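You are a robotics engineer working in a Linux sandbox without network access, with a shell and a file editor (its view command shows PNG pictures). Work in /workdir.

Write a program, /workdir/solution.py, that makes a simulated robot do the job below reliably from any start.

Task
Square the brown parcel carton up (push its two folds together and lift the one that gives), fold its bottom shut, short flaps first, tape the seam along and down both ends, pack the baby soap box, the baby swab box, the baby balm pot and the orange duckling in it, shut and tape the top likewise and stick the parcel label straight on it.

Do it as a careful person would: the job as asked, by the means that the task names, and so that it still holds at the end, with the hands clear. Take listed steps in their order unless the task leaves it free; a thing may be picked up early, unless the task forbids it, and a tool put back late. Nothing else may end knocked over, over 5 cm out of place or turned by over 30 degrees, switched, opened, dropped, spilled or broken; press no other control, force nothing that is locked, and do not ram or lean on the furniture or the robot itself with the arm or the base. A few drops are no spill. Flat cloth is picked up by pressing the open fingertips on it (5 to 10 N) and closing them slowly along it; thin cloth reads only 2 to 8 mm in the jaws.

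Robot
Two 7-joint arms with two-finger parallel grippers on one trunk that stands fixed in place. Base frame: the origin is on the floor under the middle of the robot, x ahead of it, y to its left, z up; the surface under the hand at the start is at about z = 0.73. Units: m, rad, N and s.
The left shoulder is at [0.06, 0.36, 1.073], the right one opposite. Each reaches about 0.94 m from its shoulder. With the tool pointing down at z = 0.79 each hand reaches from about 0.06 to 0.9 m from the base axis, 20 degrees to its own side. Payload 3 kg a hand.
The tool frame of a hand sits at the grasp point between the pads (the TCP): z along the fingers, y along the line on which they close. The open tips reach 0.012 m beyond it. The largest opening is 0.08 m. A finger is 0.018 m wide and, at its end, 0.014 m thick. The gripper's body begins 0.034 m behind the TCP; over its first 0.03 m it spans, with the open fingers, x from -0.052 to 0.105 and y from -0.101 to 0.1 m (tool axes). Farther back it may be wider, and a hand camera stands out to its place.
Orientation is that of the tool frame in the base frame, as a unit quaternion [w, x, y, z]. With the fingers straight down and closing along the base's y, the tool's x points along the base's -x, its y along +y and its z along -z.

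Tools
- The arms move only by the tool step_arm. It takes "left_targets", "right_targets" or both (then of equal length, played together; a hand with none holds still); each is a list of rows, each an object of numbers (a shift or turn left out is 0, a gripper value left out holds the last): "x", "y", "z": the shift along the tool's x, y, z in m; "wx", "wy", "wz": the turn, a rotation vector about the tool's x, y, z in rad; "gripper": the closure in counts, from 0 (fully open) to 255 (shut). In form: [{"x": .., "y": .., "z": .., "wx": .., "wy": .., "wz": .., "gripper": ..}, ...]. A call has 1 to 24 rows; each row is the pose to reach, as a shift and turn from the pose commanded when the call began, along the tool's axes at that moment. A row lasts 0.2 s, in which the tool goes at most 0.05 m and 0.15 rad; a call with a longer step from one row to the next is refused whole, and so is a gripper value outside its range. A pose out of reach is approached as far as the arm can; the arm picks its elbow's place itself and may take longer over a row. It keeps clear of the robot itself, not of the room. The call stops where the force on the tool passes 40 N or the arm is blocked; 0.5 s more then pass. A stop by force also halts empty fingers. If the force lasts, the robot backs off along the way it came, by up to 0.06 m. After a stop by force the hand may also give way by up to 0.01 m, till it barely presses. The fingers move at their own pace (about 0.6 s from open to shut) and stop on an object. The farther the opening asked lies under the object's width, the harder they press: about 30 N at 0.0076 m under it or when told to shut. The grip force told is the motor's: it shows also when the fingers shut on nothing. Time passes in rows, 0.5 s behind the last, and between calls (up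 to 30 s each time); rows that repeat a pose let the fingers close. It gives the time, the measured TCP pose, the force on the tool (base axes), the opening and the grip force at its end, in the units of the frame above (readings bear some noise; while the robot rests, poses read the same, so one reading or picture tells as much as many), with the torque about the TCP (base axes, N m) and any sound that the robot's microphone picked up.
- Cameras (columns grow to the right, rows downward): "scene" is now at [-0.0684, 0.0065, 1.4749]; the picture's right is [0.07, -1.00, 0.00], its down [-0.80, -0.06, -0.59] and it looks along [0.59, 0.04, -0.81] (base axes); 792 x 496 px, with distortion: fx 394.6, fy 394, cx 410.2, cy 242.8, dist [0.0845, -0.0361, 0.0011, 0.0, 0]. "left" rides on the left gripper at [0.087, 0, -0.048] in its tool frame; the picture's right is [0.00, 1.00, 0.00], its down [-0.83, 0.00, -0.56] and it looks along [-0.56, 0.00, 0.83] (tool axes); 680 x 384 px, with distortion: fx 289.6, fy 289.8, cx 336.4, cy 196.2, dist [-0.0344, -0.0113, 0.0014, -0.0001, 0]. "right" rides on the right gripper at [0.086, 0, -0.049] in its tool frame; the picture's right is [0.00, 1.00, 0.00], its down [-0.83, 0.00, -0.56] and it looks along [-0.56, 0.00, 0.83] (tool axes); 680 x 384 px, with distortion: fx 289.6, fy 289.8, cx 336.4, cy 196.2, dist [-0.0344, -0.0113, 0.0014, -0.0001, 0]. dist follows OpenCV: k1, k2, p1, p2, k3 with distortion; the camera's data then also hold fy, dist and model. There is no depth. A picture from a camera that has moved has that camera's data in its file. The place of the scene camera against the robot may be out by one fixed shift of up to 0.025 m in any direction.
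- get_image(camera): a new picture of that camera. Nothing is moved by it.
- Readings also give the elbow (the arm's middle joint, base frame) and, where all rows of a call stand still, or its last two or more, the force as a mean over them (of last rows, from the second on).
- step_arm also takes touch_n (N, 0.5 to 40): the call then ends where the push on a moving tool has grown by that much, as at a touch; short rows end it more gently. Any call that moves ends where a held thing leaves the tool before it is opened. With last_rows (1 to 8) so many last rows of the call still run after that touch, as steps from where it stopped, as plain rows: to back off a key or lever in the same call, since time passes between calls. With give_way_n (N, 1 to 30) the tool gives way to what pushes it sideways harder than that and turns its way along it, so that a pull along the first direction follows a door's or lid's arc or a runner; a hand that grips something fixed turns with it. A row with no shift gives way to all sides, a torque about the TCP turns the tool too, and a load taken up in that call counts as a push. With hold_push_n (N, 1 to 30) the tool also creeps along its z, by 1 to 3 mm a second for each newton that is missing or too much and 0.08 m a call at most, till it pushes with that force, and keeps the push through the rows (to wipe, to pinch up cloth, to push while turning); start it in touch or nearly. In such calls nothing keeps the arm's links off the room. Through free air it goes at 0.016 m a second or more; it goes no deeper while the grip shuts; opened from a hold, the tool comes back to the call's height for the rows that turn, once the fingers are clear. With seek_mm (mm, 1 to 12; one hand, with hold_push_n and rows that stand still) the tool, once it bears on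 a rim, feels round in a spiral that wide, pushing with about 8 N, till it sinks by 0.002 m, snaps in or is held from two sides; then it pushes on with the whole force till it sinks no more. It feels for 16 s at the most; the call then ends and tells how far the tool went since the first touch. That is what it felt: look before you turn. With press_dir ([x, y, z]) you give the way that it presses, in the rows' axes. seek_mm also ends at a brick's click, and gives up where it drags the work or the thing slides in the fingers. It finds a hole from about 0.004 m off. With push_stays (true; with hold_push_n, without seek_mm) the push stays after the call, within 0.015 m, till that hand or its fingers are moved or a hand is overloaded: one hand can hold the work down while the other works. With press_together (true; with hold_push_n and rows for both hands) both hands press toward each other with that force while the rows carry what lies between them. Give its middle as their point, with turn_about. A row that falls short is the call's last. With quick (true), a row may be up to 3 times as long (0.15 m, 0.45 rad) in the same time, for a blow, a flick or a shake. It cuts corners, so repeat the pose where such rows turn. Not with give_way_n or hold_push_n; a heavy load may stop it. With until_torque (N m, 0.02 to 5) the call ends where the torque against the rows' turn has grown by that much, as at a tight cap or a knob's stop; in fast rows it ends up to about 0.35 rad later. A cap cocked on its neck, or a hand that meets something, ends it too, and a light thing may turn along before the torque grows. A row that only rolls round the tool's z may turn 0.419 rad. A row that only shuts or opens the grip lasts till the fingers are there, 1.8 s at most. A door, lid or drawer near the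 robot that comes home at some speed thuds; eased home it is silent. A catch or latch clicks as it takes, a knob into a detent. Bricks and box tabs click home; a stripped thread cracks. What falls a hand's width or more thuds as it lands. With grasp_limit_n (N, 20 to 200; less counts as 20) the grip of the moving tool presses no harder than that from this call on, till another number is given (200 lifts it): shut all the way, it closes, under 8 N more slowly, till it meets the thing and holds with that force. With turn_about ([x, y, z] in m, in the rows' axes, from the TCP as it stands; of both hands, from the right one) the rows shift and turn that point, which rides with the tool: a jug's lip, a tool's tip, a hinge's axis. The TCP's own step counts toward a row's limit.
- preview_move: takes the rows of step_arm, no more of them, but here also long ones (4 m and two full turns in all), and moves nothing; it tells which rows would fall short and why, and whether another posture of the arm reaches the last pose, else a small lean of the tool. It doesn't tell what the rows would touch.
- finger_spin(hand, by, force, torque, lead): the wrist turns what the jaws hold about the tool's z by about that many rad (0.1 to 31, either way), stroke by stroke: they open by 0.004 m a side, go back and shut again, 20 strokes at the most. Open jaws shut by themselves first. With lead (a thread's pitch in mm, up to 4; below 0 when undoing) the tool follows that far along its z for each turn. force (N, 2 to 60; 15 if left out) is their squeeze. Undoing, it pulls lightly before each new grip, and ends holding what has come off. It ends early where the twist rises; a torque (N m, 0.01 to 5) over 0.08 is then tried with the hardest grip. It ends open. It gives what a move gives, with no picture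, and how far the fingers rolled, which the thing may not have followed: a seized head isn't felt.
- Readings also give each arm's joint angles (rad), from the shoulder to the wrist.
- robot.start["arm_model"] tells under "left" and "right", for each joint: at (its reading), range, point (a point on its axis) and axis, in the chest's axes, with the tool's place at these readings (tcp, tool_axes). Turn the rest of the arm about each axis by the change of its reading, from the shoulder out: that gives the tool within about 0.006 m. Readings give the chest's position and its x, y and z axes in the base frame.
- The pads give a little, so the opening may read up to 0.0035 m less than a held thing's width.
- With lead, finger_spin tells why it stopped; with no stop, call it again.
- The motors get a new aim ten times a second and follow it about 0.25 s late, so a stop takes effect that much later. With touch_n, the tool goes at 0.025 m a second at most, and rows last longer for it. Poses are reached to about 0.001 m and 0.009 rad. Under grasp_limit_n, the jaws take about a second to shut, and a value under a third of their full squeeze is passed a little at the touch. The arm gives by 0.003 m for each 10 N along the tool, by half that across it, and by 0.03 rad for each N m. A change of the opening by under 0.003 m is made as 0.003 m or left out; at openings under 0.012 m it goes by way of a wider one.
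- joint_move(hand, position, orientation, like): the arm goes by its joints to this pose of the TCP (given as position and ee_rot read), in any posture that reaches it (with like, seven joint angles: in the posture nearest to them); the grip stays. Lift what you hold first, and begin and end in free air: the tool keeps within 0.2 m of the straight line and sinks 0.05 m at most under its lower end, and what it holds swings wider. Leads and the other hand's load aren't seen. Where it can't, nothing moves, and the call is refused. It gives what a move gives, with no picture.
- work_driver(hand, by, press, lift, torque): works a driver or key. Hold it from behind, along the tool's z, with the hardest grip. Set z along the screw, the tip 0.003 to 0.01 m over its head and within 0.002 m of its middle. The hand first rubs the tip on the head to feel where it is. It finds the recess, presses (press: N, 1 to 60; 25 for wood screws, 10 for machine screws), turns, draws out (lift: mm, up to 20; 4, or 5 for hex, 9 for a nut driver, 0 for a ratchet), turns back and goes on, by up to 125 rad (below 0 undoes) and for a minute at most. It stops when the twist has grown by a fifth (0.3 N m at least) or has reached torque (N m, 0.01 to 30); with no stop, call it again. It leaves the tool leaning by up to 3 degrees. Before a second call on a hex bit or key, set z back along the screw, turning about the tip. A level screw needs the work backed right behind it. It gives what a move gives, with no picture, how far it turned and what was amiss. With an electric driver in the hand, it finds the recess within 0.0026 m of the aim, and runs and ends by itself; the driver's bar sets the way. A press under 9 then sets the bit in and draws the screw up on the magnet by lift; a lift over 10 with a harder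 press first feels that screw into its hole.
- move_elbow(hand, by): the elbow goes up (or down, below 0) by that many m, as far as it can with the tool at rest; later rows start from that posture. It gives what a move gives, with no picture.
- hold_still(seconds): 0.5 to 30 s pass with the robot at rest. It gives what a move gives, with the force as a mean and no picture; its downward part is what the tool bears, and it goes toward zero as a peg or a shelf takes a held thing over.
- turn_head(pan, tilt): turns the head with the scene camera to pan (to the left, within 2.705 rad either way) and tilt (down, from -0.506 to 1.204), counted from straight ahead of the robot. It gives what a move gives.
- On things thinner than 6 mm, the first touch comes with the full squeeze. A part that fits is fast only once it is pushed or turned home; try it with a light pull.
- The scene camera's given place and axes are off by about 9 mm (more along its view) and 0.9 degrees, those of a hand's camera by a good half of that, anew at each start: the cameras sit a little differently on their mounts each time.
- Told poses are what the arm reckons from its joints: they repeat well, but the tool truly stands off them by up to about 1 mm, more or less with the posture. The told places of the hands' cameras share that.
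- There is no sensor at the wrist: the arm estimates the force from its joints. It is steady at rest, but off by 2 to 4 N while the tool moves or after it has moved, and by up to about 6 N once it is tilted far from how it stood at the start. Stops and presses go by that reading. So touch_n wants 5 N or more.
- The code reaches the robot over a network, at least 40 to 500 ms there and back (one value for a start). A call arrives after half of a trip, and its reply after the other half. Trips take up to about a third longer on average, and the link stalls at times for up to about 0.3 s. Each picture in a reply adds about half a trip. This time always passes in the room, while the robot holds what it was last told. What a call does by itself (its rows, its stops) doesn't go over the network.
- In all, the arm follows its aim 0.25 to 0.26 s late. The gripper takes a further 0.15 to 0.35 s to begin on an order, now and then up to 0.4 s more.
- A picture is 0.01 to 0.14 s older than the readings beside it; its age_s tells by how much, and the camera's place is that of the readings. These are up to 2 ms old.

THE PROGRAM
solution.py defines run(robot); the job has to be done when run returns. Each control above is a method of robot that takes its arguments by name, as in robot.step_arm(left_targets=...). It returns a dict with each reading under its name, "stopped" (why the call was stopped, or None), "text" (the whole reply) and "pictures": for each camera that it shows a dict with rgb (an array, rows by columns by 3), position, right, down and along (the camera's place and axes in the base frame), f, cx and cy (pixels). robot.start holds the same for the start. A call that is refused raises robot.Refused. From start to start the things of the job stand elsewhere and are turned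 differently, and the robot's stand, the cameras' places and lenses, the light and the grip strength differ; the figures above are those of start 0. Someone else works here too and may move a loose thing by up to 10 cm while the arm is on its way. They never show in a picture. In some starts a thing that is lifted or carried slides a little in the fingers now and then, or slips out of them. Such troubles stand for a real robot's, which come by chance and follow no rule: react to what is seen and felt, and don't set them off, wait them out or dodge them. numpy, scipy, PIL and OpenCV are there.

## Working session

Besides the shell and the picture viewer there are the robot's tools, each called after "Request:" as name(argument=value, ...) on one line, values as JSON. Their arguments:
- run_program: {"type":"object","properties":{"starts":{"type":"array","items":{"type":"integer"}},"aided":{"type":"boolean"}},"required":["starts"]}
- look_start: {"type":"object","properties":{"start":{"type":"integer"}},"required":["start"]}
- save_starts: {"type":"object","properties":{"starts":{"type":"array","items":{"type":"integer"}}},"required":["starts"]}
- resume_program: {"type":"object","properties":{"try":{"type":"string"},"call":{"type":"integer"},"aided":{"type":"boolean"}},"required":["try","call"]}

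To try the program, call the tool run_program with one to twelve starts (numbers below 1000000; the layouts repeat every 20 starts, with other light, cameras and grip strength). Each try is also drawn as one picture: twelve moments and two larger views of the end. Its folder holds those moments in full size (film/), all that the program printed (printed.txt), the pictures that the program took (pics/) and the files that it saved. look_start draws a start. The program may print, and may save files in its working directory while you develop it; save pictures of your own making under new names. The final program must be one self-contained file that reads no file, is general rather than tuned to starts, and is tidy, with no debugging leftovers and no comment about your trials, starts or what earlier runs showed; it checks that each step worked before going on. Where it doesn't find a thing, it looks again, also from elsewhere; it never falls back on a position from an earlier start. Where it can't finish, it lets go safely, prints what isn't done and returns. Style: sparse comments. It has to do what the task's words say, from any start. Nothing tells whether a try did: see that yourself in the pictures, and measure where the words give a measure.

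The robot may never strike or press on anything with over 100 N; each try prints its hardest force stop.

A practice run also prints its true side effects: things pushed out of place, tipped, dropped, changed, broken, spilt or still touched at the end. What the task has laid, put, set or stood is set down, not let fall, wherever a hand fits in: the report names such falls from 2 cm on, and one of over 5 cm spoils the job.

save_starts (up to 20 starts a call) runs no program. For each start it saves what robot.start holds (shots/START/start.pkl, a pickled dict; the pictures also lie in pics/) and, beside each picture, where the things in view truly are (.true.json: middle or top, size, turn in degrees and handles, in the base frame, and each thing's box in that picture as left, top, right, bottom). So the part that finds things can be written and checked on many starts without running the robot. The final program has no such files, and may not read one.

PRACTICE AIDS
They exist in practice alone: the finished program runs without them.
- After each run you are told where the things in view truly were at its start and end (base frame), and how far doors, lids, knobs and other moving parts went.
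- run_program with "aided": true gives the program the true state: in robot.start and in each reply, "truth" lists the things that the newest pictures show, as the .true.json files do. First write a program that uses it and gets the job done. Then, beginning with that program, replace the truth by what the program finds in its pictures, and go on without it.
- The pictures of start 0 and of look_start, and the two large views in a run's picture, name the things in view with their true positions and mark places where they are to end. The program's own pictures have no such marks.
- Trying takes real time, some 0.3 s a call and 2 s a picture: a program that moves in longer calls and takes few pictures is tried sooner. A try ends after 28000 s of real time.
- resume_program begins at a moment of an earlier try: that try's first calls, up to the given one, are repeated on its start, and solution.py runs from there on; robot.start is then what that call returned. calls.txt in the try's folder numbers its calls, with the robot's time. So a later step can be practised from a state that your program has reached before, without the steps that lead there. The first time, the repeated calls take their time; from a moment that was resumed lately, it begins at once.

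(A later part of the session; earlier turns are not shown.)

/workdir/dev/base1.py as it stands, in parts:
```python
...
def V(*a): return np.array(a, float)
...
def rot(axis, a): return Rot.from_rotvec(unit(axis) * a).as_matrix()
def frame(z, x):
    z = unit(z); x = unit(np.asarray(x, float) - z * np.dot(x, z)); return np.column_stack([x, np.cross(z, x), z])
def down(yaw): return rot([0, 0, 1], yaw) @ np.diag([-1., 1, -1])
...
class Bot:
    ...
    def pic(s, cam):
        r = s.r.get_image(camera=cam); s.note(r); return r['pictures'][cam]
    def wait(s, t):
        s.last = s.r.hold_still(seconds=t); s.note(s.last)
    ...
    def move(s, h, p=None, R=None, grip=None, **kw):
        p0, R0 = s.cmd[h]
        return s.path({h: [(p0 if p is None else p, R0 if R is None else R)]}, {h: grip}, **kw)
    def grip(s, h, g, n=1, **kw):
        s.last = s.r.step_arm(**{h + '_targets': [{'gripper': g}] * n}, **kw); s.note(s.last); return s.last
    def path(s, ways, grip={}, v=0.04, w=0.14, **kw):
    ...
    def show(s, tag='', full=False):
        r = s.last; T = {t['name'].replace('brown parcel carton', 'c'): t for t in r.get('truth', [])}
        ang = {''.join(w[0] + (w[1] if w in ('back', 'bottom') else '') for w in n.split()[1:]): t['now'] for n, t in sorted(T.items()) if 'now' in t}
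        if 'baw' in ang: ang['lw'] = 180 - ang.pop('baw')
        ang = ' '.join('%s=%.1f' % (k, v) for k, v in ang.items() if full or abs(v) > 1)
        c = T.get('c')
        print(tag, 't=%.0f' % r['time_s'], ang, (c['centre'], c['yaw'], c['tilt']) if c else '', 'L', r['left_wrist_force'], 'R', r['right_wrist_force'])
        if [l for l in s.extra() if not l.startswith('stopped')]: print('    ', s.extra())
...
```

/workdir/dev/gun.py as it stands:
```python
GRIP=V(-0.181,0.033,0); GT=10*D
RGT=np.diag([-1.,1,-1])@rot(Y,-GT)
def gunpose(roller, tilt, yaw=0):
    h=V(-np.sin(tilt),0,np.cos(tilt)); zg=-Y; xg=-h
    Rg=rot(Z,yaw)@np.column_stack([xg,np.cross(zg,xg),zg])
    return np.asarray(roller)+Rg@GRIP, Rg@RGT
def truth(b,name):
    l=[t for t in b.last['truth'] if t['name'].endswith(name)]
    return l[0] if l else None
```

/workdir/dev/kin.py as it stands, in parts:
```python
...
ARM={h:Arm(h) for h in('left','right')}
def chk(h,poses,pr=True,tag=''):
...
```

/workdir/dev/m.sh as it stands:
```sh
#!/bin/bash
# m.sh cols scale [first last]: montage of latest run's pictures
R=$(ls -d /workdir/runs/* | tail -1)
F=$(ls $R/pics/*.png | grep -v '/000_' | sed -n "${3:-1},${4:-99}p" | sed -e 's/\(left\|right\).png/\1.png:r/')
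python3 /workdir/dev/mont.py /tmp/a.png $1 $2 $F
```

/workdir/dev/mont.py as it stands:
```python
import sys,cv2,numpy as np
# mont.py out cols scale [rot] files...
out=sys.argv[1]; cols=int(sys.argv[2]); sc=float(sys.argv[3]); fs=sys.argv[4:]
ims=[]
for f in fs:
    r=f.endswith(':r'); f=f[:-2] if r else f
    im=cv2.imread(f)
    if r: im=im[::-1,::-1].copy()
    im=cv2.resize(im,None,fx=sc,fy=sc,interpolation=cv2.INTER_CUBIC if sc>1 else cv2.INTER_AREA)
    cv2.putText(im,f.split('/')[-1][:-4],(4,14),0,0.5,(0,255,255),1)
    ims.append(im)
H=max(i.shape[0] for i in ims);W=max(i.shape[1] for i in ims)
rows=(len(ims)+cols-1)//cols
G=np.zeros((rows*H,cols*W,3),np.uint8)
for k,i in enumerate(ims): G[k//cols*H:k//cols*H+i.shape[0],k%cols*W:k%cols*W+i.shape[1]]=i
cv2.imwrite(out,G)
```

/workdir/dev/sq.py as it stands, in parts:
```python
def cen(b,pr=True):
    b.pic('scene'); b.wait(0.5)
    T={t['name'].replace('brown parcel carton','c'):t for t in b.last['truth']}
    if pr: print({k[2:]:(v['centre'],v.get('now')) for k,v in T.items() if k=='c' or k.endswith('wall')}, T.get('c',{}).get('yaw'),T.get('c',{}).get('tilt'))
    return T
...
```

Request:
resume_program(try="025_start19", call=64, aided=true)

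```text
start 19: the program ran to its end; ended at 160 s after 17 calls; force stops 5, the hardest at 56 N; side effects: pc carton back bottom is still touched; pc carton front bottom is still touched; picture: runs/026_start19/film.png
truly, at the start (base frame, m): brown parcel carton middle [0.496, -0.112, 0.732], turned 0.0 degrees; baby soap box middle [0.394, 0.339, 0.754], turned 5.0 degrees; brown parcel carton inside top [0.496, -0.162, 0.808], turned 0.0 degrees; baby swab box middle [0.516, 0.272, 0.759], turned 15.0 degrees; baby balm pot middle [0.411, 0.252, 0.758], turned -79.0 degrees; orange duckling middle [0.5, 0.359, 0.761], turned -149.0 degrees; parcel label middle [0.673, 0.147, 0.805], turned -67.0 degrees; brown parcel carton left bottom flap middle [0.466, -0.202, 0.738], turned to 0.0 degrees (shut 90.0, open 0.0); brown parcel carton left wall middle [0.465, -0.112, 0.738], turned to 2.0 degrees (shut 90.0, open 0.0); brown parcel carton front bottom flap middle [0.496, -0.206, 0.732], turned to 0.0 degrees (shut 90.0, open 0.0); brown parcel carton back bottom flap middle [0.646, -0.206, 0.741], turned to 0.0 degrees (shut 90.0, open 0.0); brown parcel carton back wall middle [0.645, -0.112, 0.741], turned to 178.0 degrees (shut 90.0, open 0.0); brown parcel carton left top flap middle [0.465, -0.022, 0.738], turned to 0.0 degrees (shut 90.0, open 0.0); gift board middle [0.457, 0.307, 0.734], turned -79.0 degrees; brown parcel carton front top flap middle [0.495, -0.018, 0.732], turned to 0.0 degrees (shut 90.0, open 0.0); blue tape gun middle [0.467, -0.401, 0.759], turned -7.0 degrees
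truly, at the end (base frame, m): brown parcel carton middle [0.485, -0.147, 0.904], turned -61.0 degrees; baby soap box middle [0.394, 0.339, 0.754], turned 5.0 degrees; baby swab box middle [0.516, 0.272, 0.759], turned 15.0 degrees; baby balm pot middle [0.411, 0.252, 0.758], turned -79.0 degrees; orange duckling middle [0.5, 0.359, 0.761], turned -149.0 degrees; parcel label middle [0.673, 0.147, 0.805], turned -67.0 degrees; brown parcel carton front bottom flap middle [0.488, -0.147, 0.997], turned to 6.5 degrees (shut 90.0, open 0.0); brown parcel carton back bottom flap middle [0.615, -0.077, 0.999], turned to 6.5 degrees (shut 90.0, open 0.0); brown parcel carton right bottom flap middle [0.587, -0.174, 0.97], turned to 65.8 degrees (shut 90.0, open 0.0); brown parcel carton left bottom flap middle [0.517, -0.048, 0.973], turned to 65.8 degrees (shut 90.0, open 0.0); brown parcel carton back wall middle [0.619, -0.073, 0.905], turned to 90.1 degrees (shut 90.0, open 0.0); brown parcel carton right wall middle [0.603, -0.203, 0.902], turned to 89.9 degrees (shut 90.0, open 0.0); brown parcel carton left wall middle [0.5, -0.016, 0.906], turned to 89.9 degrees (shut 90.0, open 0.0); brown parcel carton front top flap middle [0.485, -0.145, 0.81], turned to 0.3 degrees (shut 90.0, open 0.0); brown parcel carton back top flap middle [0.618, -0.071, 0.811], turned to 0.9 degrees (shut 90.0, open 0.0); brown parcel carton left top flap middle [0.5, -0.014, 0.816], turned to -1.3 degrees (shut 90.0, open 0.0)
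truly, parts that move: brown parcel carton left bottom flap turns from 90 (shut) to 0 (open) degrees: 0 at the start, 0 to 126.7 on the way, 65.8 at the end; brown parcel carton left wall turns from 90 (shut) to 0 (open) degrees: 2 at the start, 2 to 94.1 on the way, 89.9 at the end; brown parcel carton front bottom flap turns from 90 (shut) to 0 (open) degrees: 0 at the start, -59 to 6.5 on the way, 6.5 at the end; brown parcel carton back bottom flap turns from 90 (shut) to 0 (open) degrees: 0 at the start, -61.6 to 6.5 on the way, 6.5 at the end; brown parcel carton back wall turns from 90 (shut) to 0 (open) degrees: 178 at the start, 85.9 to 178 on the way, 90.1 at the end; brown parcel carton left top flap turns from 90 (shut) to 0 (open) degrees: 0 at the start, -1.3 to 0 on the way, -1.3 at the end; brown parcel carton front top flap turns from 90 (shut) to 0 (open) degrees: 0 at the start, -1.6 to 1.2 on the way, 0.3 at the end; brown parcel carton right bottom flap turns from 90 (shut) to 0 (open) degrees: 0 at the start, 0 to 126.6 on the way, 65.8 at the end
0 t=146 babof=-3.8 batf=1.2 fbof=-3.8 lbof=65.2 lw=94.1 rbof=65.1 rw=94.1 ([0.499, -0.181, 0.863], -46.0, 90) L [3.9, 1.2, -1.6] R [-2.1, -2.2, 1.9]
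20 t=148 babof=6.4 fbof=6.4 lbof=65.4 lw=89.9 rbof=65.3 rw=89.9 ([0.484, -0.16, 0.861], -55.0, 90) L [12.4, 6.4, 0.2] R [-9.8, -9.3, 4.6]
  stop: stopped in row 4 (right hand): the force on the tool passed its limit 
40 t=149 babof=6.4 batf=1.4 fbof=6.4 ftf=-1.6 lbof=65.5 lw=89.9 rbof=65.4 rw=89.9 ([0.487, -0.155, 0.861], -56.0, 90) L [7.2, 4.1, -2.5] R [-4.6, -6.7, 2.8]
  stop: stopped in row 5 (right hand): the force on the tool passed its limit 
60 t=151 babof=6.4 fbof=6.4 lbof=65.5 lw=89.9 rbof=65.5 rw=89.9 ([0.491, -0.153, 0.862], -57.0, 90) L [7.3, 3.1, -2.0] R [-5.4, -3.3, 1.5]
  stop: stopped in row 5 (right hand): the force on the tool passed its limit 
80 t=152 babof=6.4 batf=1.3 fbof=6.4 lbof=65.6 lw=89.9 rbof=65.5 rw=89.9 ([0.494, -0.151, 0.861], -57.0, 90) L [7.9, 1.3, -3.7] R [-5.8, -5.1, 4.6]
  stop: stopped in row 5 (right hand): the force on the tool passed its limit 
90 t=155 babof=6.4 batf=1.3 fbof=6.4 lbof=65.7 lw=89.9 rbof=65.6 rw=89.9 ([0.497, -0.151, 0.862], -57.0, 90) L [6.1, 1.7, -1.8] R [-4.3, -2.8, 4.5]
  stop: stopped in row 4 (left hand): the force on the tool passed its limit a
up t=160 babof=6.5 fbof=6.5 lbof=65.8 ltf=-1.3 lw=89.9 rbof=65.8 rw=89.9 ([0.485, -0.147, 0.904], -61.0, 90) L [8.6, 3.5, -2.6] R [-7.7, -5.4, 0.1]
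```

```bash
cd /workdir; cat > dev/e10.py <<'E'
def run(robot):
    b = Bot(robot); C=V(0.549,-0.123,0.9165); Q=rot(Z,-39*D)
    def tip(s,a,r=0.052,up=0,out=0):
        a=a*D; d=r*np.sin(a)+(0.009 if a>np.pi/2 else -0.009*np.cos(a)**0.5)-out
        R=(down(0) if s<0 else down(np.pi))@rot(Y,-12*D)
        return C+Q@V(s*(0.105-d),0,-0.004+r*np.cos(a)+0.012+0.003+up),Q@R
    H=(('left',-1),('right',1))
    b.path({h:[tip(s,90,up=0.08)] for h,s in H},{'left':255,'right':255}); b.pic('scene');b.pic('left'); b.pic('right')
    for a in (50,65,75,85,95,105,115):
        b.path({h:[tip(s,a)] for h,s in H},v=0.008); b.wait(1); b.show(a)
    b.path({h:[tip(s,125)] for h,s in H},v=0.008)
    for t in (1,5,10,30,30):
        b.wait(t); b.show(t)
    b.path({h:[tip(s,a) for a in (100,80,50)] for h,s in H},v=0.02)
    for t in (1,5,30):
        b.wait(t); b.show(t)
    for k in range(3):
        b.path({h:[tip(s,a) for a in (80,100,125,125,100,80,50)] for h,s in H},v=0.02); b.show('rep')
E
cat dev/base1.py dev/sq.py dev/e10.py > solution.py
```

```text
(no output)
```

Request:
resume_program(try="025_start19", call=64, aided=true)

```text
start 19: the program ran to its end; ended at 294 s after 31 calls; force stops 0; side effects: none; picture: runs/027_start19/film.png
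truly, at the start (base frame, m): brown parcel carton middle [0.496, -0.112, 0.732], turned 0.0 degrees; baby soap box middle [0.394, 0.339, 0.754], turned 5.0 degrees; brown parcel carton inside top [0.496, -0.162, 0.808], turned 0.0 degrees; baby swab box middle [0.516, 0.272, 0.759], turned 15.0 degrees; baby balm pot middle [0.411, 0.252, 0.758], turned -79.0 degrees; orange duckling middle [0.5, 0.359, 0.761], turned -149.0 degrees; parcel label middle [0.673, 0.147, 0.805], turned -67.0 degrees; brown parcel carton left bottom flap middle [0.466, -0.202, 0.738], turned to 0.0 degrees (shut 90.0, open 0.0); brown parcel carton left wall middle [0.465, -0.112, 0.738], turned to 2.0 degrees (shut 90.0, open 0.0); brown parcel carton front bottom flap middle [0.496, -0.206, 0.732], turned to 0.0 degrees (shut 90.0, open 0.0); brown parcel carton back bottom flap middle [0.646, -0.206, 0.741], turned to 0.0 degrees (shut 90.0, open 0.0); brown parcel carton back wall middle [0.645, -0.112, 0.741], turned to 178.0 degrees (shut 90.0, open 0.0); brown parcel carton left top flap middle [0.465, -0.022, 0.738], turned to 0.0 degrees (shut 90.0, open 0.0); gift board middle [0.457, 0.307, 0.734], turned -79.0 degrees; brown parcel carton front top flap middle [0.495, -0.018, 0.732], turned to 0.0 degrees (shut 90.0, open 0.0); blue tape gun middle [0.467, -0.401, 0.759], turned -7.0 degrees
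truly, at the end (base frame, m): brown parcel carton middle [0.498, -0.182, 0.861], turned -39.0 degrees; baby soap box middle [0.394, 0.339, 0.754], turned 5.0 degrees; baby swab box middle [0.516, 0.272, 0.759], turned 15.0 degrees; baby balm pot middle [0.411, 0.252, 0.758], turned -79.0 degrees; orange duckling middle [0.5, 0.359, 0.761], turned -149.0 degrees; parcel label middle [0.673, 0.147, 0.805], turned -67.0 degrees; brown parcel carton right bottom flap middle [0.605, -0.167, 0.927], turned to 69.6 degrees (shut 90.0, open 0.0); brown parcel carton left bottom flap middle [0.492, -0.08, 0.926], turned to 70.4 degrees (shut 90.0, open 0.0); brown parcel carton left wall middle [0.465, -0.057, 0.861], turned to 87.8 degrees (shut 90.0, open 0.0); brown parcel carton right wall middle [0.632, -0.19, 0.861], turned to 87.8 degrees (shut 90.0, open 0.0); brown parcel carton back bottom flap middle [0.613, -0.047, 0.948], turned to -36.6 degrees (shut 90.0, open 0.0); brown parcel carton front bottom flap middle [0.484, -0.199, 0.948], turned to -36.8 degrees (shut 90.0, open 0.0); brown parcel carton back wall middle [0.598, -0.065, 0.861], turned to 92.2 degrees (shut 90.0, open 0.0); brown parcel carton left top flap middle [0.464, -0.056, 0.772], turned to -1.3 degrees (shut 90.0, open 0.0); brown parcel carton right top flap middle [0.631, -0.19, 0.772], turned to 0.8 degrees (shut 90.0, open 0.0); brown parcel carton front top flap middle [0.499, -0.181, 0.768], turned to 0.9 degrees (shut 90.0, open 0.0)
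truly, parts that move: brown parcel carton left bottom flap turns from 90 (shut) to 0 (open) degrees: 0 at the start, 0 to 120.7 on the way, 70.4 at the end; brown parcel carton left wall turns from 90 (shut) to 0 (open) degrees: 2 at the start, 2 to 88.4 on the way, 87.8 at the end; brown parcel carton front bottom flap turns from 90 (shut) to 0 (open) degrees: 0 at the start, -50 to 0 on the way, -36.8 at the end; brown parcel carton back bottom flap turns from 90 (shut) to 0 (open) degrees: 0 at the start, -52.5 to 0 on the way, -36.6 at the end; brown parcel carton back wall turns from 90 (shut) to 0 (open) degrees: 178 at the start, 91.6 to 178 on the way, 92.2 at the end; brown parcel carton left top flap turns from 90 (shut) to 0 (open) degrees: 0 at the start, -1.3 to 0 on the way, -1.3 at the end; brown parcel carton front top flap turns from 90 (shut) to 0 (open) degrees: 0 at the start, 0 to 0.9 on the way, 0.9 at the end; brown parcel carton right bottom flap turns from 90 (shut) to 0 (open) degrees: 65.3 at the start, 65.3 to 119.8 on the way, 69.6 at the end
babof=-36.6 fbof=-36.9 lbof=84.7 ltf=-1.3 lw=88.2 rbof=84.2 rw=88.2 ([0.499, -0.181, 0.861], -39.0, 90) L [0.6, -0.4, -2.0] R [1.2, -2.5, 3.0]
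  !short left 0.006 [0.56, 0.375, 0.234, 2.032, -0.206, 0.543, 0.253] ['left hand out of reach, approached as far as the arm can: row 2 (row 2: the arm would meet the other arm; short by 0.006 m and 0.0 rad)']
95 t=154 babof=-36.6 fbof=-36.9 lbof=91.2 ltf=-1.3 lw=88.1 rbof=95.2 rw=88.1 ([0.499, -0.181, 0.861], -39.0, 90) L [-0.7, -2.3, -1.2] R [0.2, -3.0, 3.8]
105 t=157 babof=-36.6 fbof=-36.9 lbof=104.9 ltf=-1.3 lw=88.1 rbof=104.8 rw=88.1 ([0.499, -0.181, 0.861], -39.0, 90) L [0.4, -2.2, 0.4] R [0.5, -1.8, 4.8]
115 t=160 babof=-41.7 fbof=-41.1 lbof=113.0 ltf=-1.3 lw=88.1 rbof=112.2 rw=88.1 ([0.499, -0.181, 0.861], -39.0, 90) L [1.7, -1.8, 1.9] R [-1.9, -0.9, 6.2]
1 t=163 babof=-52.2 fbof=-49.6 lbof=120.3 ltf=-1.3 lw=88.0 rbof=119.5 rw=88.0 ([0.499, -0.181, 0.861], -39.0, 90) L [3.2, -4.5, 3.4] R [-4.6, 1.7, 11.3]
5 t=169 babof=-52.3 fbof=-49.7 lbof=120.4 ltf=-1.3 lw=88.0 rbof=119.5 rw=88.0 ([0.499, -0.181, 0.861], -39.0, 90) L [3.0, -4.0, 3.4] R [-4.5, 1.4, 11.0]
10 t=180 babof=-52.4 fbof=-49.8 lbof=120.5 ltf=-1.3 lw=88.0 rbof=119.6 rw=88.0 ([0.499, -0.181, 0.861], -39.0, 90) L [2.7, -3.8, 3.5] R [-4.0, 1.5, 10.7]
30 t=210 babof=-52.4 fbof=-49.9 lbof=120.6 ltf=-1.3 lw=88.0 rbof=119.7 rw=88.0 ([0.499, -0.181, 0.861], -39.0, 90) L [2.2, -3.8, 3.6] R [-3.5, 1.6, 10.8]
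30 t=241 babof=-52.5 fbof=-50.0 lbof=120.7 ltf=-1.3 lw=88.0 rbof=119.8 rw=88.0 ([0.499, -0.181, 0.861], -39.0, 90) L [2.3, -3.6, 3.6] R [-3.3, 1.4, 10.5]
1 t=246 babof=-36.6 fbof=-36.8 lbof=70.4 ltf=-1.3 lw=88.4 rbof=69.5 rw=88.4 ([0.499, -0.182, 0.861], -39.0, 90) L [0.7, -1.8, -3.5] R [-0.8, -0.7, 1.8]
5 t=252 babof=-36.6 fbof=-36.8 lbof=70.4 ltf=-1.3 lw=88.4 rbof=69.5 rw=88.4 ([0.499, -0.182, 0.861], -39.0, 90) L [0.8, -1.8, -3.5] R [-0.7, -0.7, 1.8]
30 t=282 babof=-36.6 fbof=-36.8 lbof=70.4 ltf=-1.3 lw=88.4 rbof=69.5 rw=88.4 ([0.499, -0.182, 0.861], -39.0, 90) L [0.8, -1.7, -3.5] R [-0.6, -0.7, 1.8]
rep t=286 babof=-36.6 fbof=-36.8 lbof=70.4 ltf=-1.3 lw=88.2 rbof=69.5 rw=88.2 ([0.499, -0.182, 0.861], -39.0, 90) L [-1.3, -1.5, -1.9] R [0.4, -0.5, 0.5]
rep t=290 babof=-36.6 fbof=-36.8 lbof=70.4 ltf=-1.3 lw=87.8 rbof=69.5 rw=87.8 ([0.498, -0.181, 0.861], -39.0, 90) L [3.1, -1.0, -1.9] R [0.8, -0.5, 2.7]
rep t=294 babof=-36.6 fbof=-36.8 lbof=70.4 ltf=-1.3 lw=87.8 rbof=69.6 rw=87.8 ([0.498, -0.182, 0.861], -39.0, 90) L [1.2, -1.0, -4.1] R [0.1, -1.0, 0.4]
```

```bash
cd /workdir; cat $(ls -d runs/* | tail -1)/printed.txt | cut -c1-200
```

```text
50 t=142 babof=-36.6 fbof=-36.9 lbof=65.4 ltf=-1.3 lw=88.2 rbof=65.3 rw=88.2 ([0.499, -0.181, 0.861], -39.0, 90) L [-0.2, -1.3, -2.0] R [0.9, -1.0, 2.7]
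65 t=145 babof=-36.6 fbof=-36.9 lbof=65.6 ltf=-1.3 lw=88.2 rbof=65.5 rw=88.2 ([0.499, -0.181, 0.861], -39.0, 90) L [0.5, -2.2, -1.4] R [0.0, -1.1, 3.1]
75 t=148 babof=-36.6 fbof=-36.9 lbof=74.8 ltf=-1.3 lw=88.2 rbof=74.7 rw=88.2 ([0.499, -0.181, 0.861], -39.0, 90) L [0.8, -0.8, -1.0] R [0.5, -1.3, 4.2]
85 t=151 babof=-36.6 fbof=-36.9 lbof=84.7 ltf=-1.3 lw=88.2 rbof=84.2 rw=88.2 ([0.499, -0.181, 0.861], -39.0, 90) L [0.6, -0.4, -2.0] R [1.2, -2.5, 3.0]
  !short left 0.006 [0.56, 0.375, 0.234, 2.032, -0.206, 0.543, 0.253] ['left hand out of reach, approached as far as the arm can: row 2 (row 2: the arm would meet the other arm; short by 0.006 m and 0
95 t=154 babof=-36.6 fbof=-36.9 lbof=91.2 ltf=-1.3 lw=88.1 rbof=95.2 rw=88.1 ([0.499, -0.181, 0.861], -39.0, 90) L [-0.7, -2.3, -1.2] R [0.2, -3.0, 3.8]
105 t=157 babof=-36.6 fbof=-36.9 lbof=104.9 ltf=-1.3 lw=88.1 rbof=104.8 rw=88.1 ([0.499, -0.181, 0.861], -39.0, 90) L [0.4, -2.2, 0.4] R [0.5, -1.8, 4.8]
115 t=160 babof=-41.7 fbof=-41.1 lbof=113.0 ltf=-1.3 lw=88.1 rbof=112.2 rw=88.1 ([0.499, -0.181, 0.861], -39.0, 90) L [1.7, -1.8, 1.9] R [-1.9, -0.9, 6.2]
1 t=163 babof=-52.2 fbof=-49.6 lbof=120.3 ltf=-1.3 lw=88.0 rbof=119.5 rw=88.0 ([0.499, -0.181, 0.861], -39.0, 90) L [3.2, -4.5, 3.4] R [-4.6, 1.7, 11.3]
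5 t=169 babof=-52.3 fbof=-49.7 lbof=120.4 ltf=-1.3 lw=88.0 rbof=119.5 rw=88.0 ([0.499, -0.181, 0.861], -39.0, 90) L [3.0, -4.0, 3.4] R [-4.5, 1.4, 11.0]
10 t=180 babof=-52.4 fbof=-49.8 lbof=120.5 ltf=-1.3 lw=88.0 rbof=119.6 rw=88.0 ([0.499, -0.181, 0.861], -39.0, 90) L [2.7, -3.8, 3.5] R [-4.0, 1.5, 10.7]
30 t=210 babof=-52.4 fbof=-49.9 lbof=120.6 ltf=-1.3 lw=88.0 rbof=119.7 rw=88.0 ([0.499, -0.181, 0.861], -39.0, 90) L [2.2, -3.8, 3.6] R [-3.5, 1.6, 10.8]
30 t=241 babof=-52.5 fbof=-50.0 lbof=120.7 ltf=-1.3 lw=88.0 rbof=119.8 rw=88.0 ([0.499, -0.181, 0.861], -39.0, 90) L [2.3, -3.6, 3.6] R [-3.3, 1.4, 10.5]
1 t=246 babof=-36.6 fbof=-36.8 lbof=70.4 ltf=-1.3 lw=88.4 rbof=69.5 rw=88.4 ([0.499, -0.182, 0.861], -39.0, 90) L [0.7, -1.8, -3.5] R [-0.8, -0.7, 1.8]
5 t=252 babof=-36.6 fbof=-36.8 lbof=70.4 ltf=-1.3 lw=88.4 rbof=69.5 rw=88.4 ([0.499, -0.182, 0.861], -39.0, 90) L [0.8, -1.8, -3.5] R [-0.7, -0.7, 1.8]
30 t=282 babof=-36.6 fbof=-36.8 lbof=70.4 ltf=-1.3 lw=88.4 rbof=69.5 rw=88.4 ([0.499, -0.182, 0.861], -39.0, 90) L [0.8, -1.7, -3.5] R [-0.6, -0.7, 1.8]
rep t=286 babof=-36.6 fbof=-36.8 lbof=70.4 ltf=-1.3 lw=88.2 rbof=69.5 rw=88.2 ([0.499, -0.182, 0.861], -39.0, 90) L [-1.3, -1.5, -1.9] R [0.4, -0.5, 0.5]
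rep t=290 babof=-36.6 fbof=-36.8 lbof=70.4 ltf=-1.3 lw=87.8 rbof=69.5 rw=87.8 ([0.498, -0.181, 0.861], -39.0, 90) L [3.1, -1.0, -1.9] R [0.8, -0.5, 2.7]
rep t=294 babof=-36.6 fbof=-36.8 lbof=70.4 ltf=-1.3 lw=87.8 rbof=69.6 rw=87.8 ([0.498, -0.182, 0.861], -39.0, 90) L [1.2, -1.0, -4.1] R [0.1, -1.0, 0.4]
```

```bash
cd /workdir/dev; cat > /tmp/k1.py <<'E'
import sys; sys.path.insert(0,'/workdir/dev')
from kin import *
exec(open('/workdir/dev/gun.py').read())
print(np.c_[ARM['right'].lo,ARM['right'].hi].T)
def tp(C,az,top):
    Q=rot(Z,az*D)
    W=[(0.125,-0.055,-10),(0.125,0.012,0),(0,0.012,0),(-0.11,0.012,20),(-0.122,-0.01,55),(-0.122,-0.055,55),(-0.122,-0.055,20)]
    return [gunpose(V(*C,top)+Q@V(x,0,z),t*D,az*D) for x,z,t in W]
for top in (0.92,0.845):
  for C in ((0.5,-0.1),(0.58,-0.1),(0.5,0.0),(0.58,0.0)):
    s=''
    for az in (-80,-60,-40,-20,0,20):
        p0=(V(0.43,-0.4,0.9),RGT)
        o=chk('right',[p0]+tp(C,az,top),False)[1:]
        s+=' %d: e%.3f m%.2f wr%.2f|'%(az,max(x[0] for x in o),min(x[1] for x in o),min(x[3][4][0] for x in o))
    print(top,C,s)
E
python3 /tmp/k1.py
```

```text
[[-2.8623 -1.7279 -2.8623  0.1047 -2.8623 -0.576  -3.6477]
 [ 2.8623  1.7279  2.8623  3.0369  2.8623  3.1241  2.0769]]
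0.92 (0.5, -0.1)  -80: e0.028 m0.00 wr0.24| -60: e0.004 m0.00 wr0.15| -40: e0.034 m0.00 wr0.09| -20: e0.043 m0.00 wr0.15| 0: e0.604 m0.00 wr-0.05| 20: e0.013 m0.00 wr0.26|
0.92 (0.58, -0.1)  -80: e0.025 m0.00 wr0.32| -60: e0.255 m0.00 wr0.25| -40: e0.128 m0.00 wr0.24| -20: e0.000 m0.06 wr0.23| 0: e0.004 m0.00 wr0.25| 20: e0.000 m0.22 wr0.34|
0.92 (0.5, 0.0)  -80: e0.128 m0.00 wr0.23| -60: e0.024 m0.00 wr0.16| -40: e0.011 m0.00 wr0.09| -20: e0.085 m0.00 wr0.16| 0: e0.000 m0.01 wr0.18| 20: e0.002 m0.00 wr0.25|
0.92 (0.58, 0.0)  -80: e0.329 m0.00 wr0.30| -60: e0.286 m0.00 wr0.24| -40: e0.161 m0.00 wr0.24| -20: e0.033 m0.00 wr0.24| 0: e0.000 m0.17 wr0.26| 20: e1.297 m0.00 wr-0.42|
0.845 (0.5, -0.1)  -80: e0.312 m0.00 wr0.23| -60: e0.332 m0.00 wr0.15| -40: e0.213 m0.00 wr0.15| -20: e0.055 m0.00 wr0.17| 0: e0.181 m0.00 wr0.24| 20: e0.000 m0.01 wr0.28|
0.845 (0.58, -0.1)  -80: e0.272 m0.00 wr0.31| -60: e0.258 m0.00 wr0.24| -40: e0.137 m0.00 wr0.24| -20: e0.000 m0.05 wr0.24| 0: e0.000 m0.03 wr0.27| 20: e0.000 m0.25 wr0.35|
0.845 (0.5, 0.0)  -80: e0.374 m0.00 wr0.21| -60: e0.219 m0.00 wr0.22| -40: e0.225 m0.00 wr0.16| -20: e0.096 m0.00 wr0.17| 0: e0.000 m0.02 wr0.20| 20: e0.000 m0.04 wr0.27|
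0.845 (0.58, 0.0)  -80: e0.326 m0.00 wr0.29| -60: e0.169 m0.00 wr0.30| -40: e0.165 m0.00 wr0.24| -20: e0.036 m0.00 wr0.25| 0: e0.000 m0.19 wr0.28| 20: e1.496 m0.00 wr-0.62|
```

```bash
cd /workdir/dev; cat > /tmp/k1.py <<'E'
import sys; sys.path.insert(0,'/workdir/dev')
from kin import *
exec(open('/workdir/dev/gun.py').read())
def tp(C,az,top):
    Q=rot(Z,az*D)
    W=[(0.125,-0.055,-5),(0.125,0.012,0),(0,0.012,0),(-0.11,0.012,20),(-0.122,-0.01,50),(-0.122,-0.055,50),(-0.122,-0.055,20)]
    return [gunpose(V(*C,top)+Q@V(x,0,z),t*D,az*D) for x,z,t in W]
for nm,RGT in (('10',np.diag([-1.,1,-1])@rot(Y,-10*D)),('28',np.diag([-1.,1,-1])@rot(Y,-28*D)),('f45',down(np.pi)@rot(Y,45*D))):
 for top in (0.92,0.845):
  for C in ((0.5,-0.1),(0.58,-0.1),(0.55,0.0)):
    s=''
    for az in (-90,-60,-30,0,20,40,60):
        p0=(V(0.5,-0.45,0.9),RGT)
        T=tp(C,az,top)
        o=chk('right',[(p0[0],down(90*D) if nm[0]=='f' else RGT),p0]+T,False)[2:]
        s+=' %d: e%.2f m%.2f w%.2f|'%(az,max(x[0] for x in o),min(x[1] for x in o),min(x[3][4][0] for x in o))
    print(nm,top,C,s)
E
python3 /tmp/k1.py
```

```text
10 0.92 (0.5, -0.1)  -90: e0.00 m0.08 w0.29| -60: e0.00 m0.00 w0.16| -30: e0.10 m0.00 w0.12| 0: e0.39 m0.00 w0.07| 20: e0.00 m0.01 w0.26| 40: e0.00 m0.41 w0.39| 60: e0.00 m0.68 w0.52|
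10 0.92 (0.58, -0.1)  -90: e0.00 m0.01 w0.37| -60: e0.25 m0.00 w0.25| -30: e0.05 m0.00 w0.24| 0: e0.00 m0.03 w0.26| 20: e0.00 m0.26 w0.35| 40: e0.02 m0.43 w0.46| 60: e1.63 m0.00 w-0.63|
10 0.92 (0.55, 0.0)  -90: e0.00 m0.36 w0.34| -60: e0.30 m0.00 w0.22| -30: e0.10 m0.00 w0.23| 0: e0.00 m0.14 w0.24| 20: e0.00 m0.19 w0.31| 40: e1.62 m0.00 w-0.62| 60: e1.53 m0.00 w-0.63|
10 0.845 (0.5, -0.1)  -90: e0.00 m0.04 w0.30| -60: e0.31 m0.00 w0.16| -30: e0.12 m0.00 w0.17| 0: e0.14 m0.00 w0.24| 20: e0.00 m0.04 w0.28| 40: e0.00 m0.41 w0.40| 60: e0.00 m0.57 w0.52|
10 0.845 (0.58, -0.1)  -90: e0.01 m0.00 w0.38| -60: e0.25 m0.00 w0.25| -30: e0.06 m0.00 w0.25| 0: e0.00 m0.06 w0.28| 20: e0.00 m0.28 w0.36| 40: e0.02 m0.34 w0.47| 60: e1.56 m0.00 w-0.62|
10 0.845 (0.55, 0.0)  -90: e0.00 m0.30 w0.34| -60: e0.19 m0.00 w0.27| -30: e0.11 m0.00 w0.23| 0: e0.00 m0.14 w0.26| 20: e0.00 m0.22 w0.33| 40: e0.03 m0.33 w0.44| 60: e1.53 m0.00 w-0.56|
28 0.92 (0.5, -0.1)  -90: e0.00 m0.25 w0.30| -60: e0.26 m0.00 w0.19| -30: e0.25 m0.00 w0.18| 0: e0.96 m0.00 w0.70| 20: e1.03 m0.00 w0.57| 40: e1.39 m0.00 w0.21| 60: e1.24 m0.00 w0.30|
28 0.92 (0.58, -0.1)  -90: e0.00 m0.12 w0.38| -60: e0.29 m0.00 w0.27| -30: e0.27 m0.00 w0.22| 0: e0.34 m0.00 w0.21| 20: e0.13 m0.00 w0.27| 40: e1.42 m0.00 w-0.20| 60: e1.51 m0.00 w-0.51|
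28 0.92 (0.55, 0.0)  -90: e0.00 m0.55 w0.35| -60: e0.29 m0.00 w0.24| -30: e0.30 m0.00 w0.19| 0: e0.97 m0.00 w0.68| 20: e1.06 m0.00 w0.64| 40: e0.12 m0.00 w0.35| 60: e0.62 m0.00 w0.36|
28 0.845 (0.5, -0.1)  -90: e0.00 m0.05 w0.31| -60: e0.20 m0.00 w0.19| -30: e0.23 m0.00 w0.14| 0: e0.93 m0.00 w0.72| 20: e0.25 m0.00 w0.20| 40: e1.43 m0.00 w0.28| 60: e1.31 m0.00 w0.29|
28 0.845 (0.58, -0.1)  -90: e0.00 m0.00 w0.39| -60: e0.24 m0.00 w0.28| -30: e0.26 m0.00 w0.21| 0: e0.87 m0.00 w0.68| 20: e0.22 m0.00 w0.26| 40: e1.44 m0.00 w0.23| 60: e0.59 m0.00 w0.33|
28 0.845 (0.55, 0.0)  -90: e0.00 m0.39 w0.35| -60: e0.23 m0.00 w0.23| -30: e0.27 m0.00 w0.21| 0: e0.95 m0.00 w0.71| 20: e0.93 m0.00 w0.66| 40: e1.69 m0.00 w-0.04| 60: e1.40 m0.00 w0.29|
f45 0.92 (0.5, -0.1)  -90: e0.44 m0.00 w0.21| -60: e0.44 m0.00 w0.21| -30: e0.09 m0.00 w0.17| 0: e0.32 m0.00 w0.22| 20: e0.45 m0.00 w0.28| 40: e0.47 m0.00 w0.36| 60: e0.63 m0.00 w0.52|
f45 0.92 (0.58, -0.1)  -90: e0.36 m0.00 w0.34| -60: e0.47 m0.00 w0.25| -30: e0.16 m0.00 w0.25| 0: e1.71 m0.00 w-0.61| 20: e1.72 m0.00 w-0.62| 40: e0.57 m0.00 w0.48| 60: e0.69 m0.00 w0.60|
f45 0.92 (0.55, 0.0)  -90: e0.18 m0.00 w0.36| -60: e0.54 m0.00 w0.24| -30: e0.12 m0.00 w0.22| 0: e0.28 m0.00 w0.17| 20: e1.77 m0.00 w-0.33| 40: e1.23 m0.00 w-0.61| 60: e1.34 m0.00 w-0.63|
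f45 0.845 (0.5, -0.1)  -90: e0.42 m0.00 w0.24| -60: e0.00 m0.09 w0.22| -30: e0.04 m0.00 w0.16| 0: e0.26 m0.00 w0.23| 20: e0.42 m0.00 w0.22| 40: e0.51 m0.00 w0.38| 60: e0.55 m0.00 w0.53|
f45 0.845 (0.58, -0.1)  -90: e0.15 m0.00 w0.41| -60: e0.00 m0.13 w0.30| -30: e0.11 m0.00 w0.23| 0: e0.29 m0.00 w0.27| 20: e1.74 m0.00 w-0.63| 40: e0.51 m0.00 w0.47| 60: e0.65 m0.00 w0.61|
f45 0.845 (0.55, 0.0)  -90: e0.17 m0.00 w0.37| -60: e0.00 m0.23 w0.26| -30: e0.06 m0.00 w0.22| 0: e0.25 m0.00 w0.26| 20: e0.31 m0.00 w0.22| 40: e0.47 m0.00 w0.42| 60: e1.53 m0.00 w-0.48|
```

```bash
cd /workdir; cat > dev/fl.py <<'E'
def cpose(b):
    T=cen(b,False); c=T['c']; Q=rot(Z,c['yaw']*D)
    W=[V(*T['c '+n+' wall']['centre']) for n in ('left','right') if 'c '+n+' wall' in T]
    return (np.mean(W,0) if len(W)==2 else None),c
def shorts(b,C,Q,lean=22):
    def tip(s,a,r=0.048,up=0,out=0):
        a=a*D; n=s*Q[:,0]
        R=frame(-Z*np.cos(lean*D)-n*np.sin(lean*D),Q[:,1]*np.sign(-Q[0,1]))
        yin=R[:,1]*np.sign(-R[:,1]@n)
        c=C+n*(0.1065-r*np.sin(a)+0.002*np.cos(a)+out)+Z*(-0.004+r*np.cos(a)+0.002*np.sin(a)+up)
        return c-yin*0.052-R[:,2]*0.012,R
    sl=np.sign(Q[1,0]); H=(('left',sl),('right',-sl))
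    b.path({h:[tip(s,0,up=0.09,out=0.02),tip(s,0,out=0.015)] for h,s in H},{'left':0,'right':0}); b.pic('scene')
    for A in ((0,15,30,45),(60,75,90),(100,110)):
        b.path({h:[tip(s,a) for a in A] for h,s in H},v=0.008); b.show(A[-1])
    b.path({h:[tip(s,90),tip(s,60),tip(s,40,up=0.01),tip(s,0,up=0.09,out=0.1)] for h,s in H},v=0.02); b.pic('scene'); b.wait(0.5); b.show('up')
E
cat > dev/e11.py <<'E'
def run(robot):
    b = Bot(robot); C=V(0.549,-0.123,0.9165)
    p=C+V(0,0.076,0.058); R=down(180*D)
    b.path({'right':[(p+V(0,0,0.06),R),(p,R)]},{'right':100}); b.grip('right',255,2); print(b.last['right_opening'])
    C=V(0.55,-0.03,0.9165)
    b.move('right',p+V(0,0,0.002))
    b.move('right',C+V(0.076,0,0.06),down(90*D),v=0.01,w=0.08); b.move('right',C+V(0.076,0,0.058)); b.grip('right',100,3)
    b.move('right',C+V(0.076,0,0.16)); b.move('right',C+V(0,-0.25,0.2),down(0)); cen(b)
    Q=rot(Z,-90*D)
    shorts(b,C,Q); cen(b)
    # hand A: camera over the near flap
    RA=down(0)@rot(Y,12*D); print(RA[:,2])
    if RA[0,2]>0: RA=down(0)@rot(Y,-12*D)
    def A(z,dx=-0.006): return C+V(dx,0,z)-RA[:,2]*0.012,RA
    b.path({'left':[A(0.11),A(0.045)]},{'left':0}); b.pic('scene'); b.pic('left'); b.wait(0.5); b.show('A')
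    for z in (0.03,0.015,0.0,-0.006):
        b.path({'left':[A(z)]},v=0.008); b.show(z)
    RB=frame(V(0,np.sin(65*D),-np.cos(65*D)),-Z)
    def B(a,r=0.055,out=0,back=0):
        a=a*D
        return C+V(-0.076+r*np.sin(a)-0.016*np.cos(a)-out,-0.085-back,r*np.cos(a)+0.006*np.sin(a))-RB[:,2]*0.012,RB
    b.path({'right':[(V(0.5,-0.3,1.05),down(90*D)),B(0,out=0.02,back=0.06),B(0,out=0.015)]},{'right':255}); b.pic('scene'); b.pic('right')
    for a in ((0,10,20),(30,40),(50,55)):
        b.path({'right':[B(x) for x in a]},v=0.008); b.show(a[-1])
    b.pic('scene'); b.pic('right'); b.pic('left')
    b.path({'left':[A(0.05,0.0),A(0.12,0.0)]},v=0.02); b.show('A out')
    b.path({'right':[B(x) for x in (65,75,85,90)]},v=0.008); b.show(90)
    b.pic('scene'); b.pic('right'); b.pic('left')
E
cat dev/base1.py dev/sq.py dev/fl.py dev/e11.py > solution.py
```

```text
(no output)
```

Request:
resume_program(try="022_start19", call=40, aided=true)

```text
start 19: the program ran to its end; ended at 151 s after 42 calls; force stops 0; side effects: none; picture: runs/028_start19/film.png
truly, at the start (base frame, m): brown parcel carton middle [0.496, -0.112, 0.732], turned 0.0 degrees; baby soap box middle [0.394, 0.339, 0.754], turned 5.0 degrees; brown parcel carton inside top [0.496, -0.162, 0.808], turned 0.0 degrees; baby swab box middle [0.516, 0.272, 0.759], turned 15.0 degrees; baby balm pot middle [0.411, 0.252, 0.758], turned -79.0 degrees; orange duckling middle [0.5, 0.359, 0.761], turned -149.0 degrees; parcel label middle [0.673, 0.147, 0.805], turned -67.0 degrees; brown parcel carton left bottom flap middle [0.466, -0.202, 0.738], turned to 0.0 degrees (shut 90.0, open 0.0); brown parcel carton left wall middle [0.465, -0.112, 0.738], turned to 2.0 degrees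 (shut 90.0, open 0.0); brown parcel carton front bottom flap middle [0.496, -0.206, 0.732], turned to 0.0 degrees (shut 90.0, open 0.0); brown parcel carton back bottom flap middle [0.646, -0.206, 0.741], turned to 0.0 degrees (shut 90.0, open 0.0); brown parcel carton back wall middle [0.645, -0.112, 0.741], turned to 178.0 degrees (shut 90.0, open 0.0); brown parcel carton left top flap middle [0.465, -0.022, 0.738], turned to 0.0 degrees (shut 90.0, open 0.0); gift board middle [0.457, 0.307, 0.734], turned -79.0 degrees; brown parcel carton front top flap middle [0.495, -0.018, 0.732], turned to 0.0 degrees (shut 90.0, open 0.0); blue tape gun middle [0.467, -0.401, 0.759], turned -7.0 degrees
truly, at the end (base frame, m): brown parcel carton middle [0.519, -0.041, 0.861], turned -70.0 degrees; baby soap box middle [0.394, 0.339, 0.754], turned 5.0 degrees; brown parcel carton inside top [0.591, -0.014, 0.911], turned -70.0 degrees; baby swab box middle [0.516, 0.272, 0.759], turned 15.0 degrees; baby balm pot middle [0.411, 0.252, 0.758], turned -79.0 degrees; orange duckling middle [0.5, 0.359, 0.761], turned -149.0 degrees; parcel label middle [0.673, 0.147, 0.805], turned -67.0 degrees; brown parcel carton front bottom flap middle [0.519, -0.041, 0.955], turned to 0.3 degrees (shut 90.0, open 0.0); brown parcel carton right bottom flap middle [0.619, -0.086, 0.932], turned to 60.7 degrees (shut 90.0, open 0.0); brown parcel carton right wall middle [0.629, -0.118, 0.861], turned to 87.2 degrees (shut 90.0, open 0.0); brown parcel carton left bottom flap middle [0.565, 0.051, 0.932], turned to 61.0 degrees (shut 90.0, open 0.0); brown parcel carton back bottom flap middle [0.666, 0.006, 0.955], turned to -0.7 degrees (shut 90.0, open 0.0); brown parcel carton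 front top flap middle [0.518, -0.041, 0.768], turned to -1.3 degrees (shut 90.0, open 0.0); brown parcel carton right top flap middle [0.629, -0.117, 0.772], turned to 0.9 degrees (shut 90.0, open 0.0); brown parcel carton back wall middle [0.665, 0.006, 0.861], turned to 92.8 degrees (shut 90.0, open 0.0); brown parcel carton left wall middle [0.555, 0.083, 0.861], turned to 87.2 degrees (shut 90.0, open 0.0)
truly, parts that move: brown parcel carton left bottom flap turns from 90 (shut) to 0 (open) degrees: 0 at the start, 0 to 118 on the way, 61 at the end; brown parcel carton left wall turns from 90 (shut) to 0 (open) degrees: 2 at the start, 2 to 89.1 on the way, 87.2 at the end; brown parcel carton front bottom flap turns from 90 (shut) to 0 (open) degrees: 0 at the start, 0 to 8.1 on the way, 0.3 at the end; brown parcel carton back bottom flap turns from 90 (shut) to 0 (open) degrees: 0 at the start, -1 to 0 on the way, -0.7 at the end; brown parcel carton back wall turns from 90 (shut) to 0 (open) degrees: 178 at the start, 90.9 to 178 on the way, 92.8 at the end; brown parcel carton left top flap turns from 90 (shut) to 0 (open) degrees: 0 at the start, -1.3 to 0 on the way, -1.3 at the end; brown parcel carton front top flap turns from 90 (shut) to 0 (open) degrees: 0 at the start, -1.9 to 1.4 on the way, -1.3 at the end; brown parcel carton right bottom flap turns from 90 (shut) to 0 (open) degrees: 0 at the start, 0 to 119 on the way, 60.7 at the end
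0.0035
{'': ([0.475, -0.025, 0.861], None), 'right wall': ([0.551, -0.137, 0.861], 86.5), 'left wall': ([0.552, 0.077, 0.861], 86.5), 'back wall': ([0.628, -0.035, 0.861], 93.5)} -90.0 90
45 t=114 lbof=43.9 ltf=-1.3 lw=88.9 rbof=43.4 rw=88.9 ([0.475, -0.028, 0.861], -91.0, 90) L [0.1, 4.7, -1.6] R [1.6, -7.7, 4.3]
90 t=116 lbof=93.0 ltf=-1.3 lw=89.1 rbof=94.3 rw=89.1 ([0.475, -0.029, 0.861], -91.0, 90) L [1.6, 2.3, 1.0] R [1.3, -2.7, 8.0]
110 t=117 lbof=118.0 ltf=-1.3 lw=89.1 rbof=119.0 rw=89.1 ([0.475, -0.029, 0.861], -91.0, 90) L [1.4, -2.4, 1.5] R [0.1, -0.6, 9.0]
up t=122 lbof=60.2 ltf=-1.3 lw=89.0 rbof=60.8 rw=89.0 ([0.475, -0.029, 0.861], -91.0, 90) L [1.7, -1.1, -0.5] R [0.1, 0.0, 1.8]
{'': ([0.475, -0.029, 0.861], None), 'right wall': ([0.551, -0.137, 0.861], 89.0), 'left wall': ([0.553, 0.076, 0.861], 89.0)} -91.0 90
[-0.2079  0.     -0.9781]
A t=129 ftf=1.3 lbof=60.2 lw=89.0 rbof=60.8 rw=89.0 ([0.475, -0.029, 0.861], -91.0, 90) L [0.5, -0.5, -1.4] R [0.3, -0.5, 2.7]
0.03 t=130 ftf=1.3 lbof=65.7 lw=89.0 rbof=66.1 rw=89.0 ([0.475, -0.029, 0.861], -91.0, 90) L [0.6, -1.1, -1.1] R [0.2, -0.5, 2.8]
0.015 t=131 ftf=1.2 lbof=77.3 lw=89.0 rbof=77.5 rw=89.0 ([0.475, -0.029, 0.861], -91.0, 90) L [-0.6, -1.4, 0.5] R [0.4, -0.5, 2.7]
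0.0 t=132 ftf=1.4 lbof=89.6 lw=89.0 rbof=89.6 rw=89.0 ([0.475, -0.029, 0.861], -91.0, 90) L [0.1, -1.0, 0.4] R [0.3, -0.5, 2.8]
-0.006 t=133 ftf=1.2 lbof=94.2 lw=89.0 rbof=94.2 rw=89.0 ([0.475, -0.029, 0.861], -91.0, 90) L [0.2, -0.3, 2.4] R [0.3, -0.5, 2.8]
20 t=141 batf=1.5 fbof=8.0 lbof=94.8 lw=87.4 rbof=95.0 rw=87.4 ([0.482, -0.03, 0.861], -87.0, 90) L [3.1, 0.2, 2.6] R [-3.7, 0.2, 7.1]
40 t=143 batf=2.6 fbof=8.1 lbof=94.2 lw=87.4 rbof=95.1 rw=87.4 ([0.492, -0.033, 0.861], -81.0, 90) L [3.2, 1.0, 3.0] R [-4.0, -0.1, 10.4]
55 t=144 fbof=7.4 ftf=-1.9 lbof=94.1 lw=87.4 rbof=95.0 rw=87.4 ([0.5, -0.036, 0.861], -77.0, 90) L [3.5, 0.0, 2.7] R [-4.9, 0.3, 10.1]
A out t=148 fbof=1.3 ftf=-1.3 lbof=61.0 ltf=-1.3 lw=87.7 rbof=60.8 rw=87.7 ([0.504, -0.036, 0.861], -75.0, 90) L [1.0, -0.4, -0.5] R [0.0, 1.0, 6.0]
90 t=150 ftf=-1.3 lbof=61.0 ltf=-1.3 lw=87.2 rbof=60.7 rw=87.2 ([0.519, -0.041, 0.861], -70.0, 90) L [1.0, -0.5, -0.6] R [0.4, 2.6, 6.7]
```

```bash
cd /workdir; cat $(ls -d runs/* | tail -1)/printed.txt | cut -c1-330 | head -14; bash dev/m.sh 3 0.62
```

```text
0.0035
{'': ([0.475, -0.025, 0.861], None), 'right wall': ([0.551, -0.137, 0.861], 86.5), 'left wall': ([0.552, 0.077, 0.861], 86.5), 'back wall': ([0.628, -0.035, 0.861], 93.5)} -90.0 90
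45 t=114 lbof=43.9 ltf=-1.3 lw=88.9 rbof=43.4 rw=88.9 ([0.475, -0.028, 0.861], -91.0, 90) L [0.1, 4.7, -1.6] R [1.6, -7.7, 4.3]
90 t=116 lbof=93.0 ltf=-1.3 lw=89.1 rbof=94.3 rw=89.1 ([0.475, -0.029, 0.861], -91.0, 90) L [1.6, 2.3, 1.0] R [1.3, -2.7, 8.0]
110 t=117 lbof=118.0 ltf=-1.3 lw=89.1 rbof=119.0 rw=89.1 ([0.475, -0.029, 0.861], -91.0, 90) L [1.4, -2.4, 1.5] R [0.1, -0.6, 9.0]
up t=122 lbof=60.2 ltf=-1.3 lw=89.0 rbof=60.8 rw=89.0 ([0.475, -0.029, 0.861], -91.0, 90) L [1.7, -1.1, -0.5] R [0.1, 0.0, 1.8]
{'': ([0.475, -0.029, 0.861], None), 'right wall': ([0.551, -0.137, 0.861], 89.0), 'left wall': ([0.553, 0.076, 0.861], 89.0)} -91.0 90
[-0.2079  0.     -0.9781]
A t=129 ftf=1.3 lbof=60.2 lw=89.0 rbof=60.8 rw=89.0 ([0.475, -0.029, 0.861], -91.0, 90) L [0.5, -0.5, -1.4] R [0.3, -0.5, 2.7]
0.03 t=130 ftf=1.3 lbof=65.7 lw=89.0 rbof=66.1 rw=89.0 ([0.475, -0.029, 0.861], -91.0, 90) L [0.6, -1.1, -1.1] R [0.2, -0.5, 2.8]
0.015 t=131 ftf=1.2 lbof=77.3 lw=89.0 rbof=77.5 rw=89.0 ([0.475, -0.029, 0.861], -91.0, 90) L [-0.6, -1.4, 0.5] R [0.4, -0.5, 2.7]
0.0 t=132 ftf=1.4 lbof=89.6 lw=89.0 rbof=89.6 rw=89.0 ([0.475, -0.029, 0.861], -91.0, 90) L [0.1, -1.0, 0.4] R [0.3, -0.5, 2.8]
-0.006 t=133 ftf=1.2 lbof=94.2 lw=89.0 rbof=94.2 rw=89.0 ([0.475, -0.029, 0.861], -91.0, 90) L [0.2, -0.3, 2.4] R [0.3, -0.5, 2.8]
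20 t=141 batf=1.5 fbof=8.0 lbof=94.8 lw=87.4 rbof=95.0 rw=87.4 ([0.482, -0.03, 0.861], -87.0, 90) L [3.1, 0.2, 2.6] R [-3.7, 0.2, 7.1]
```

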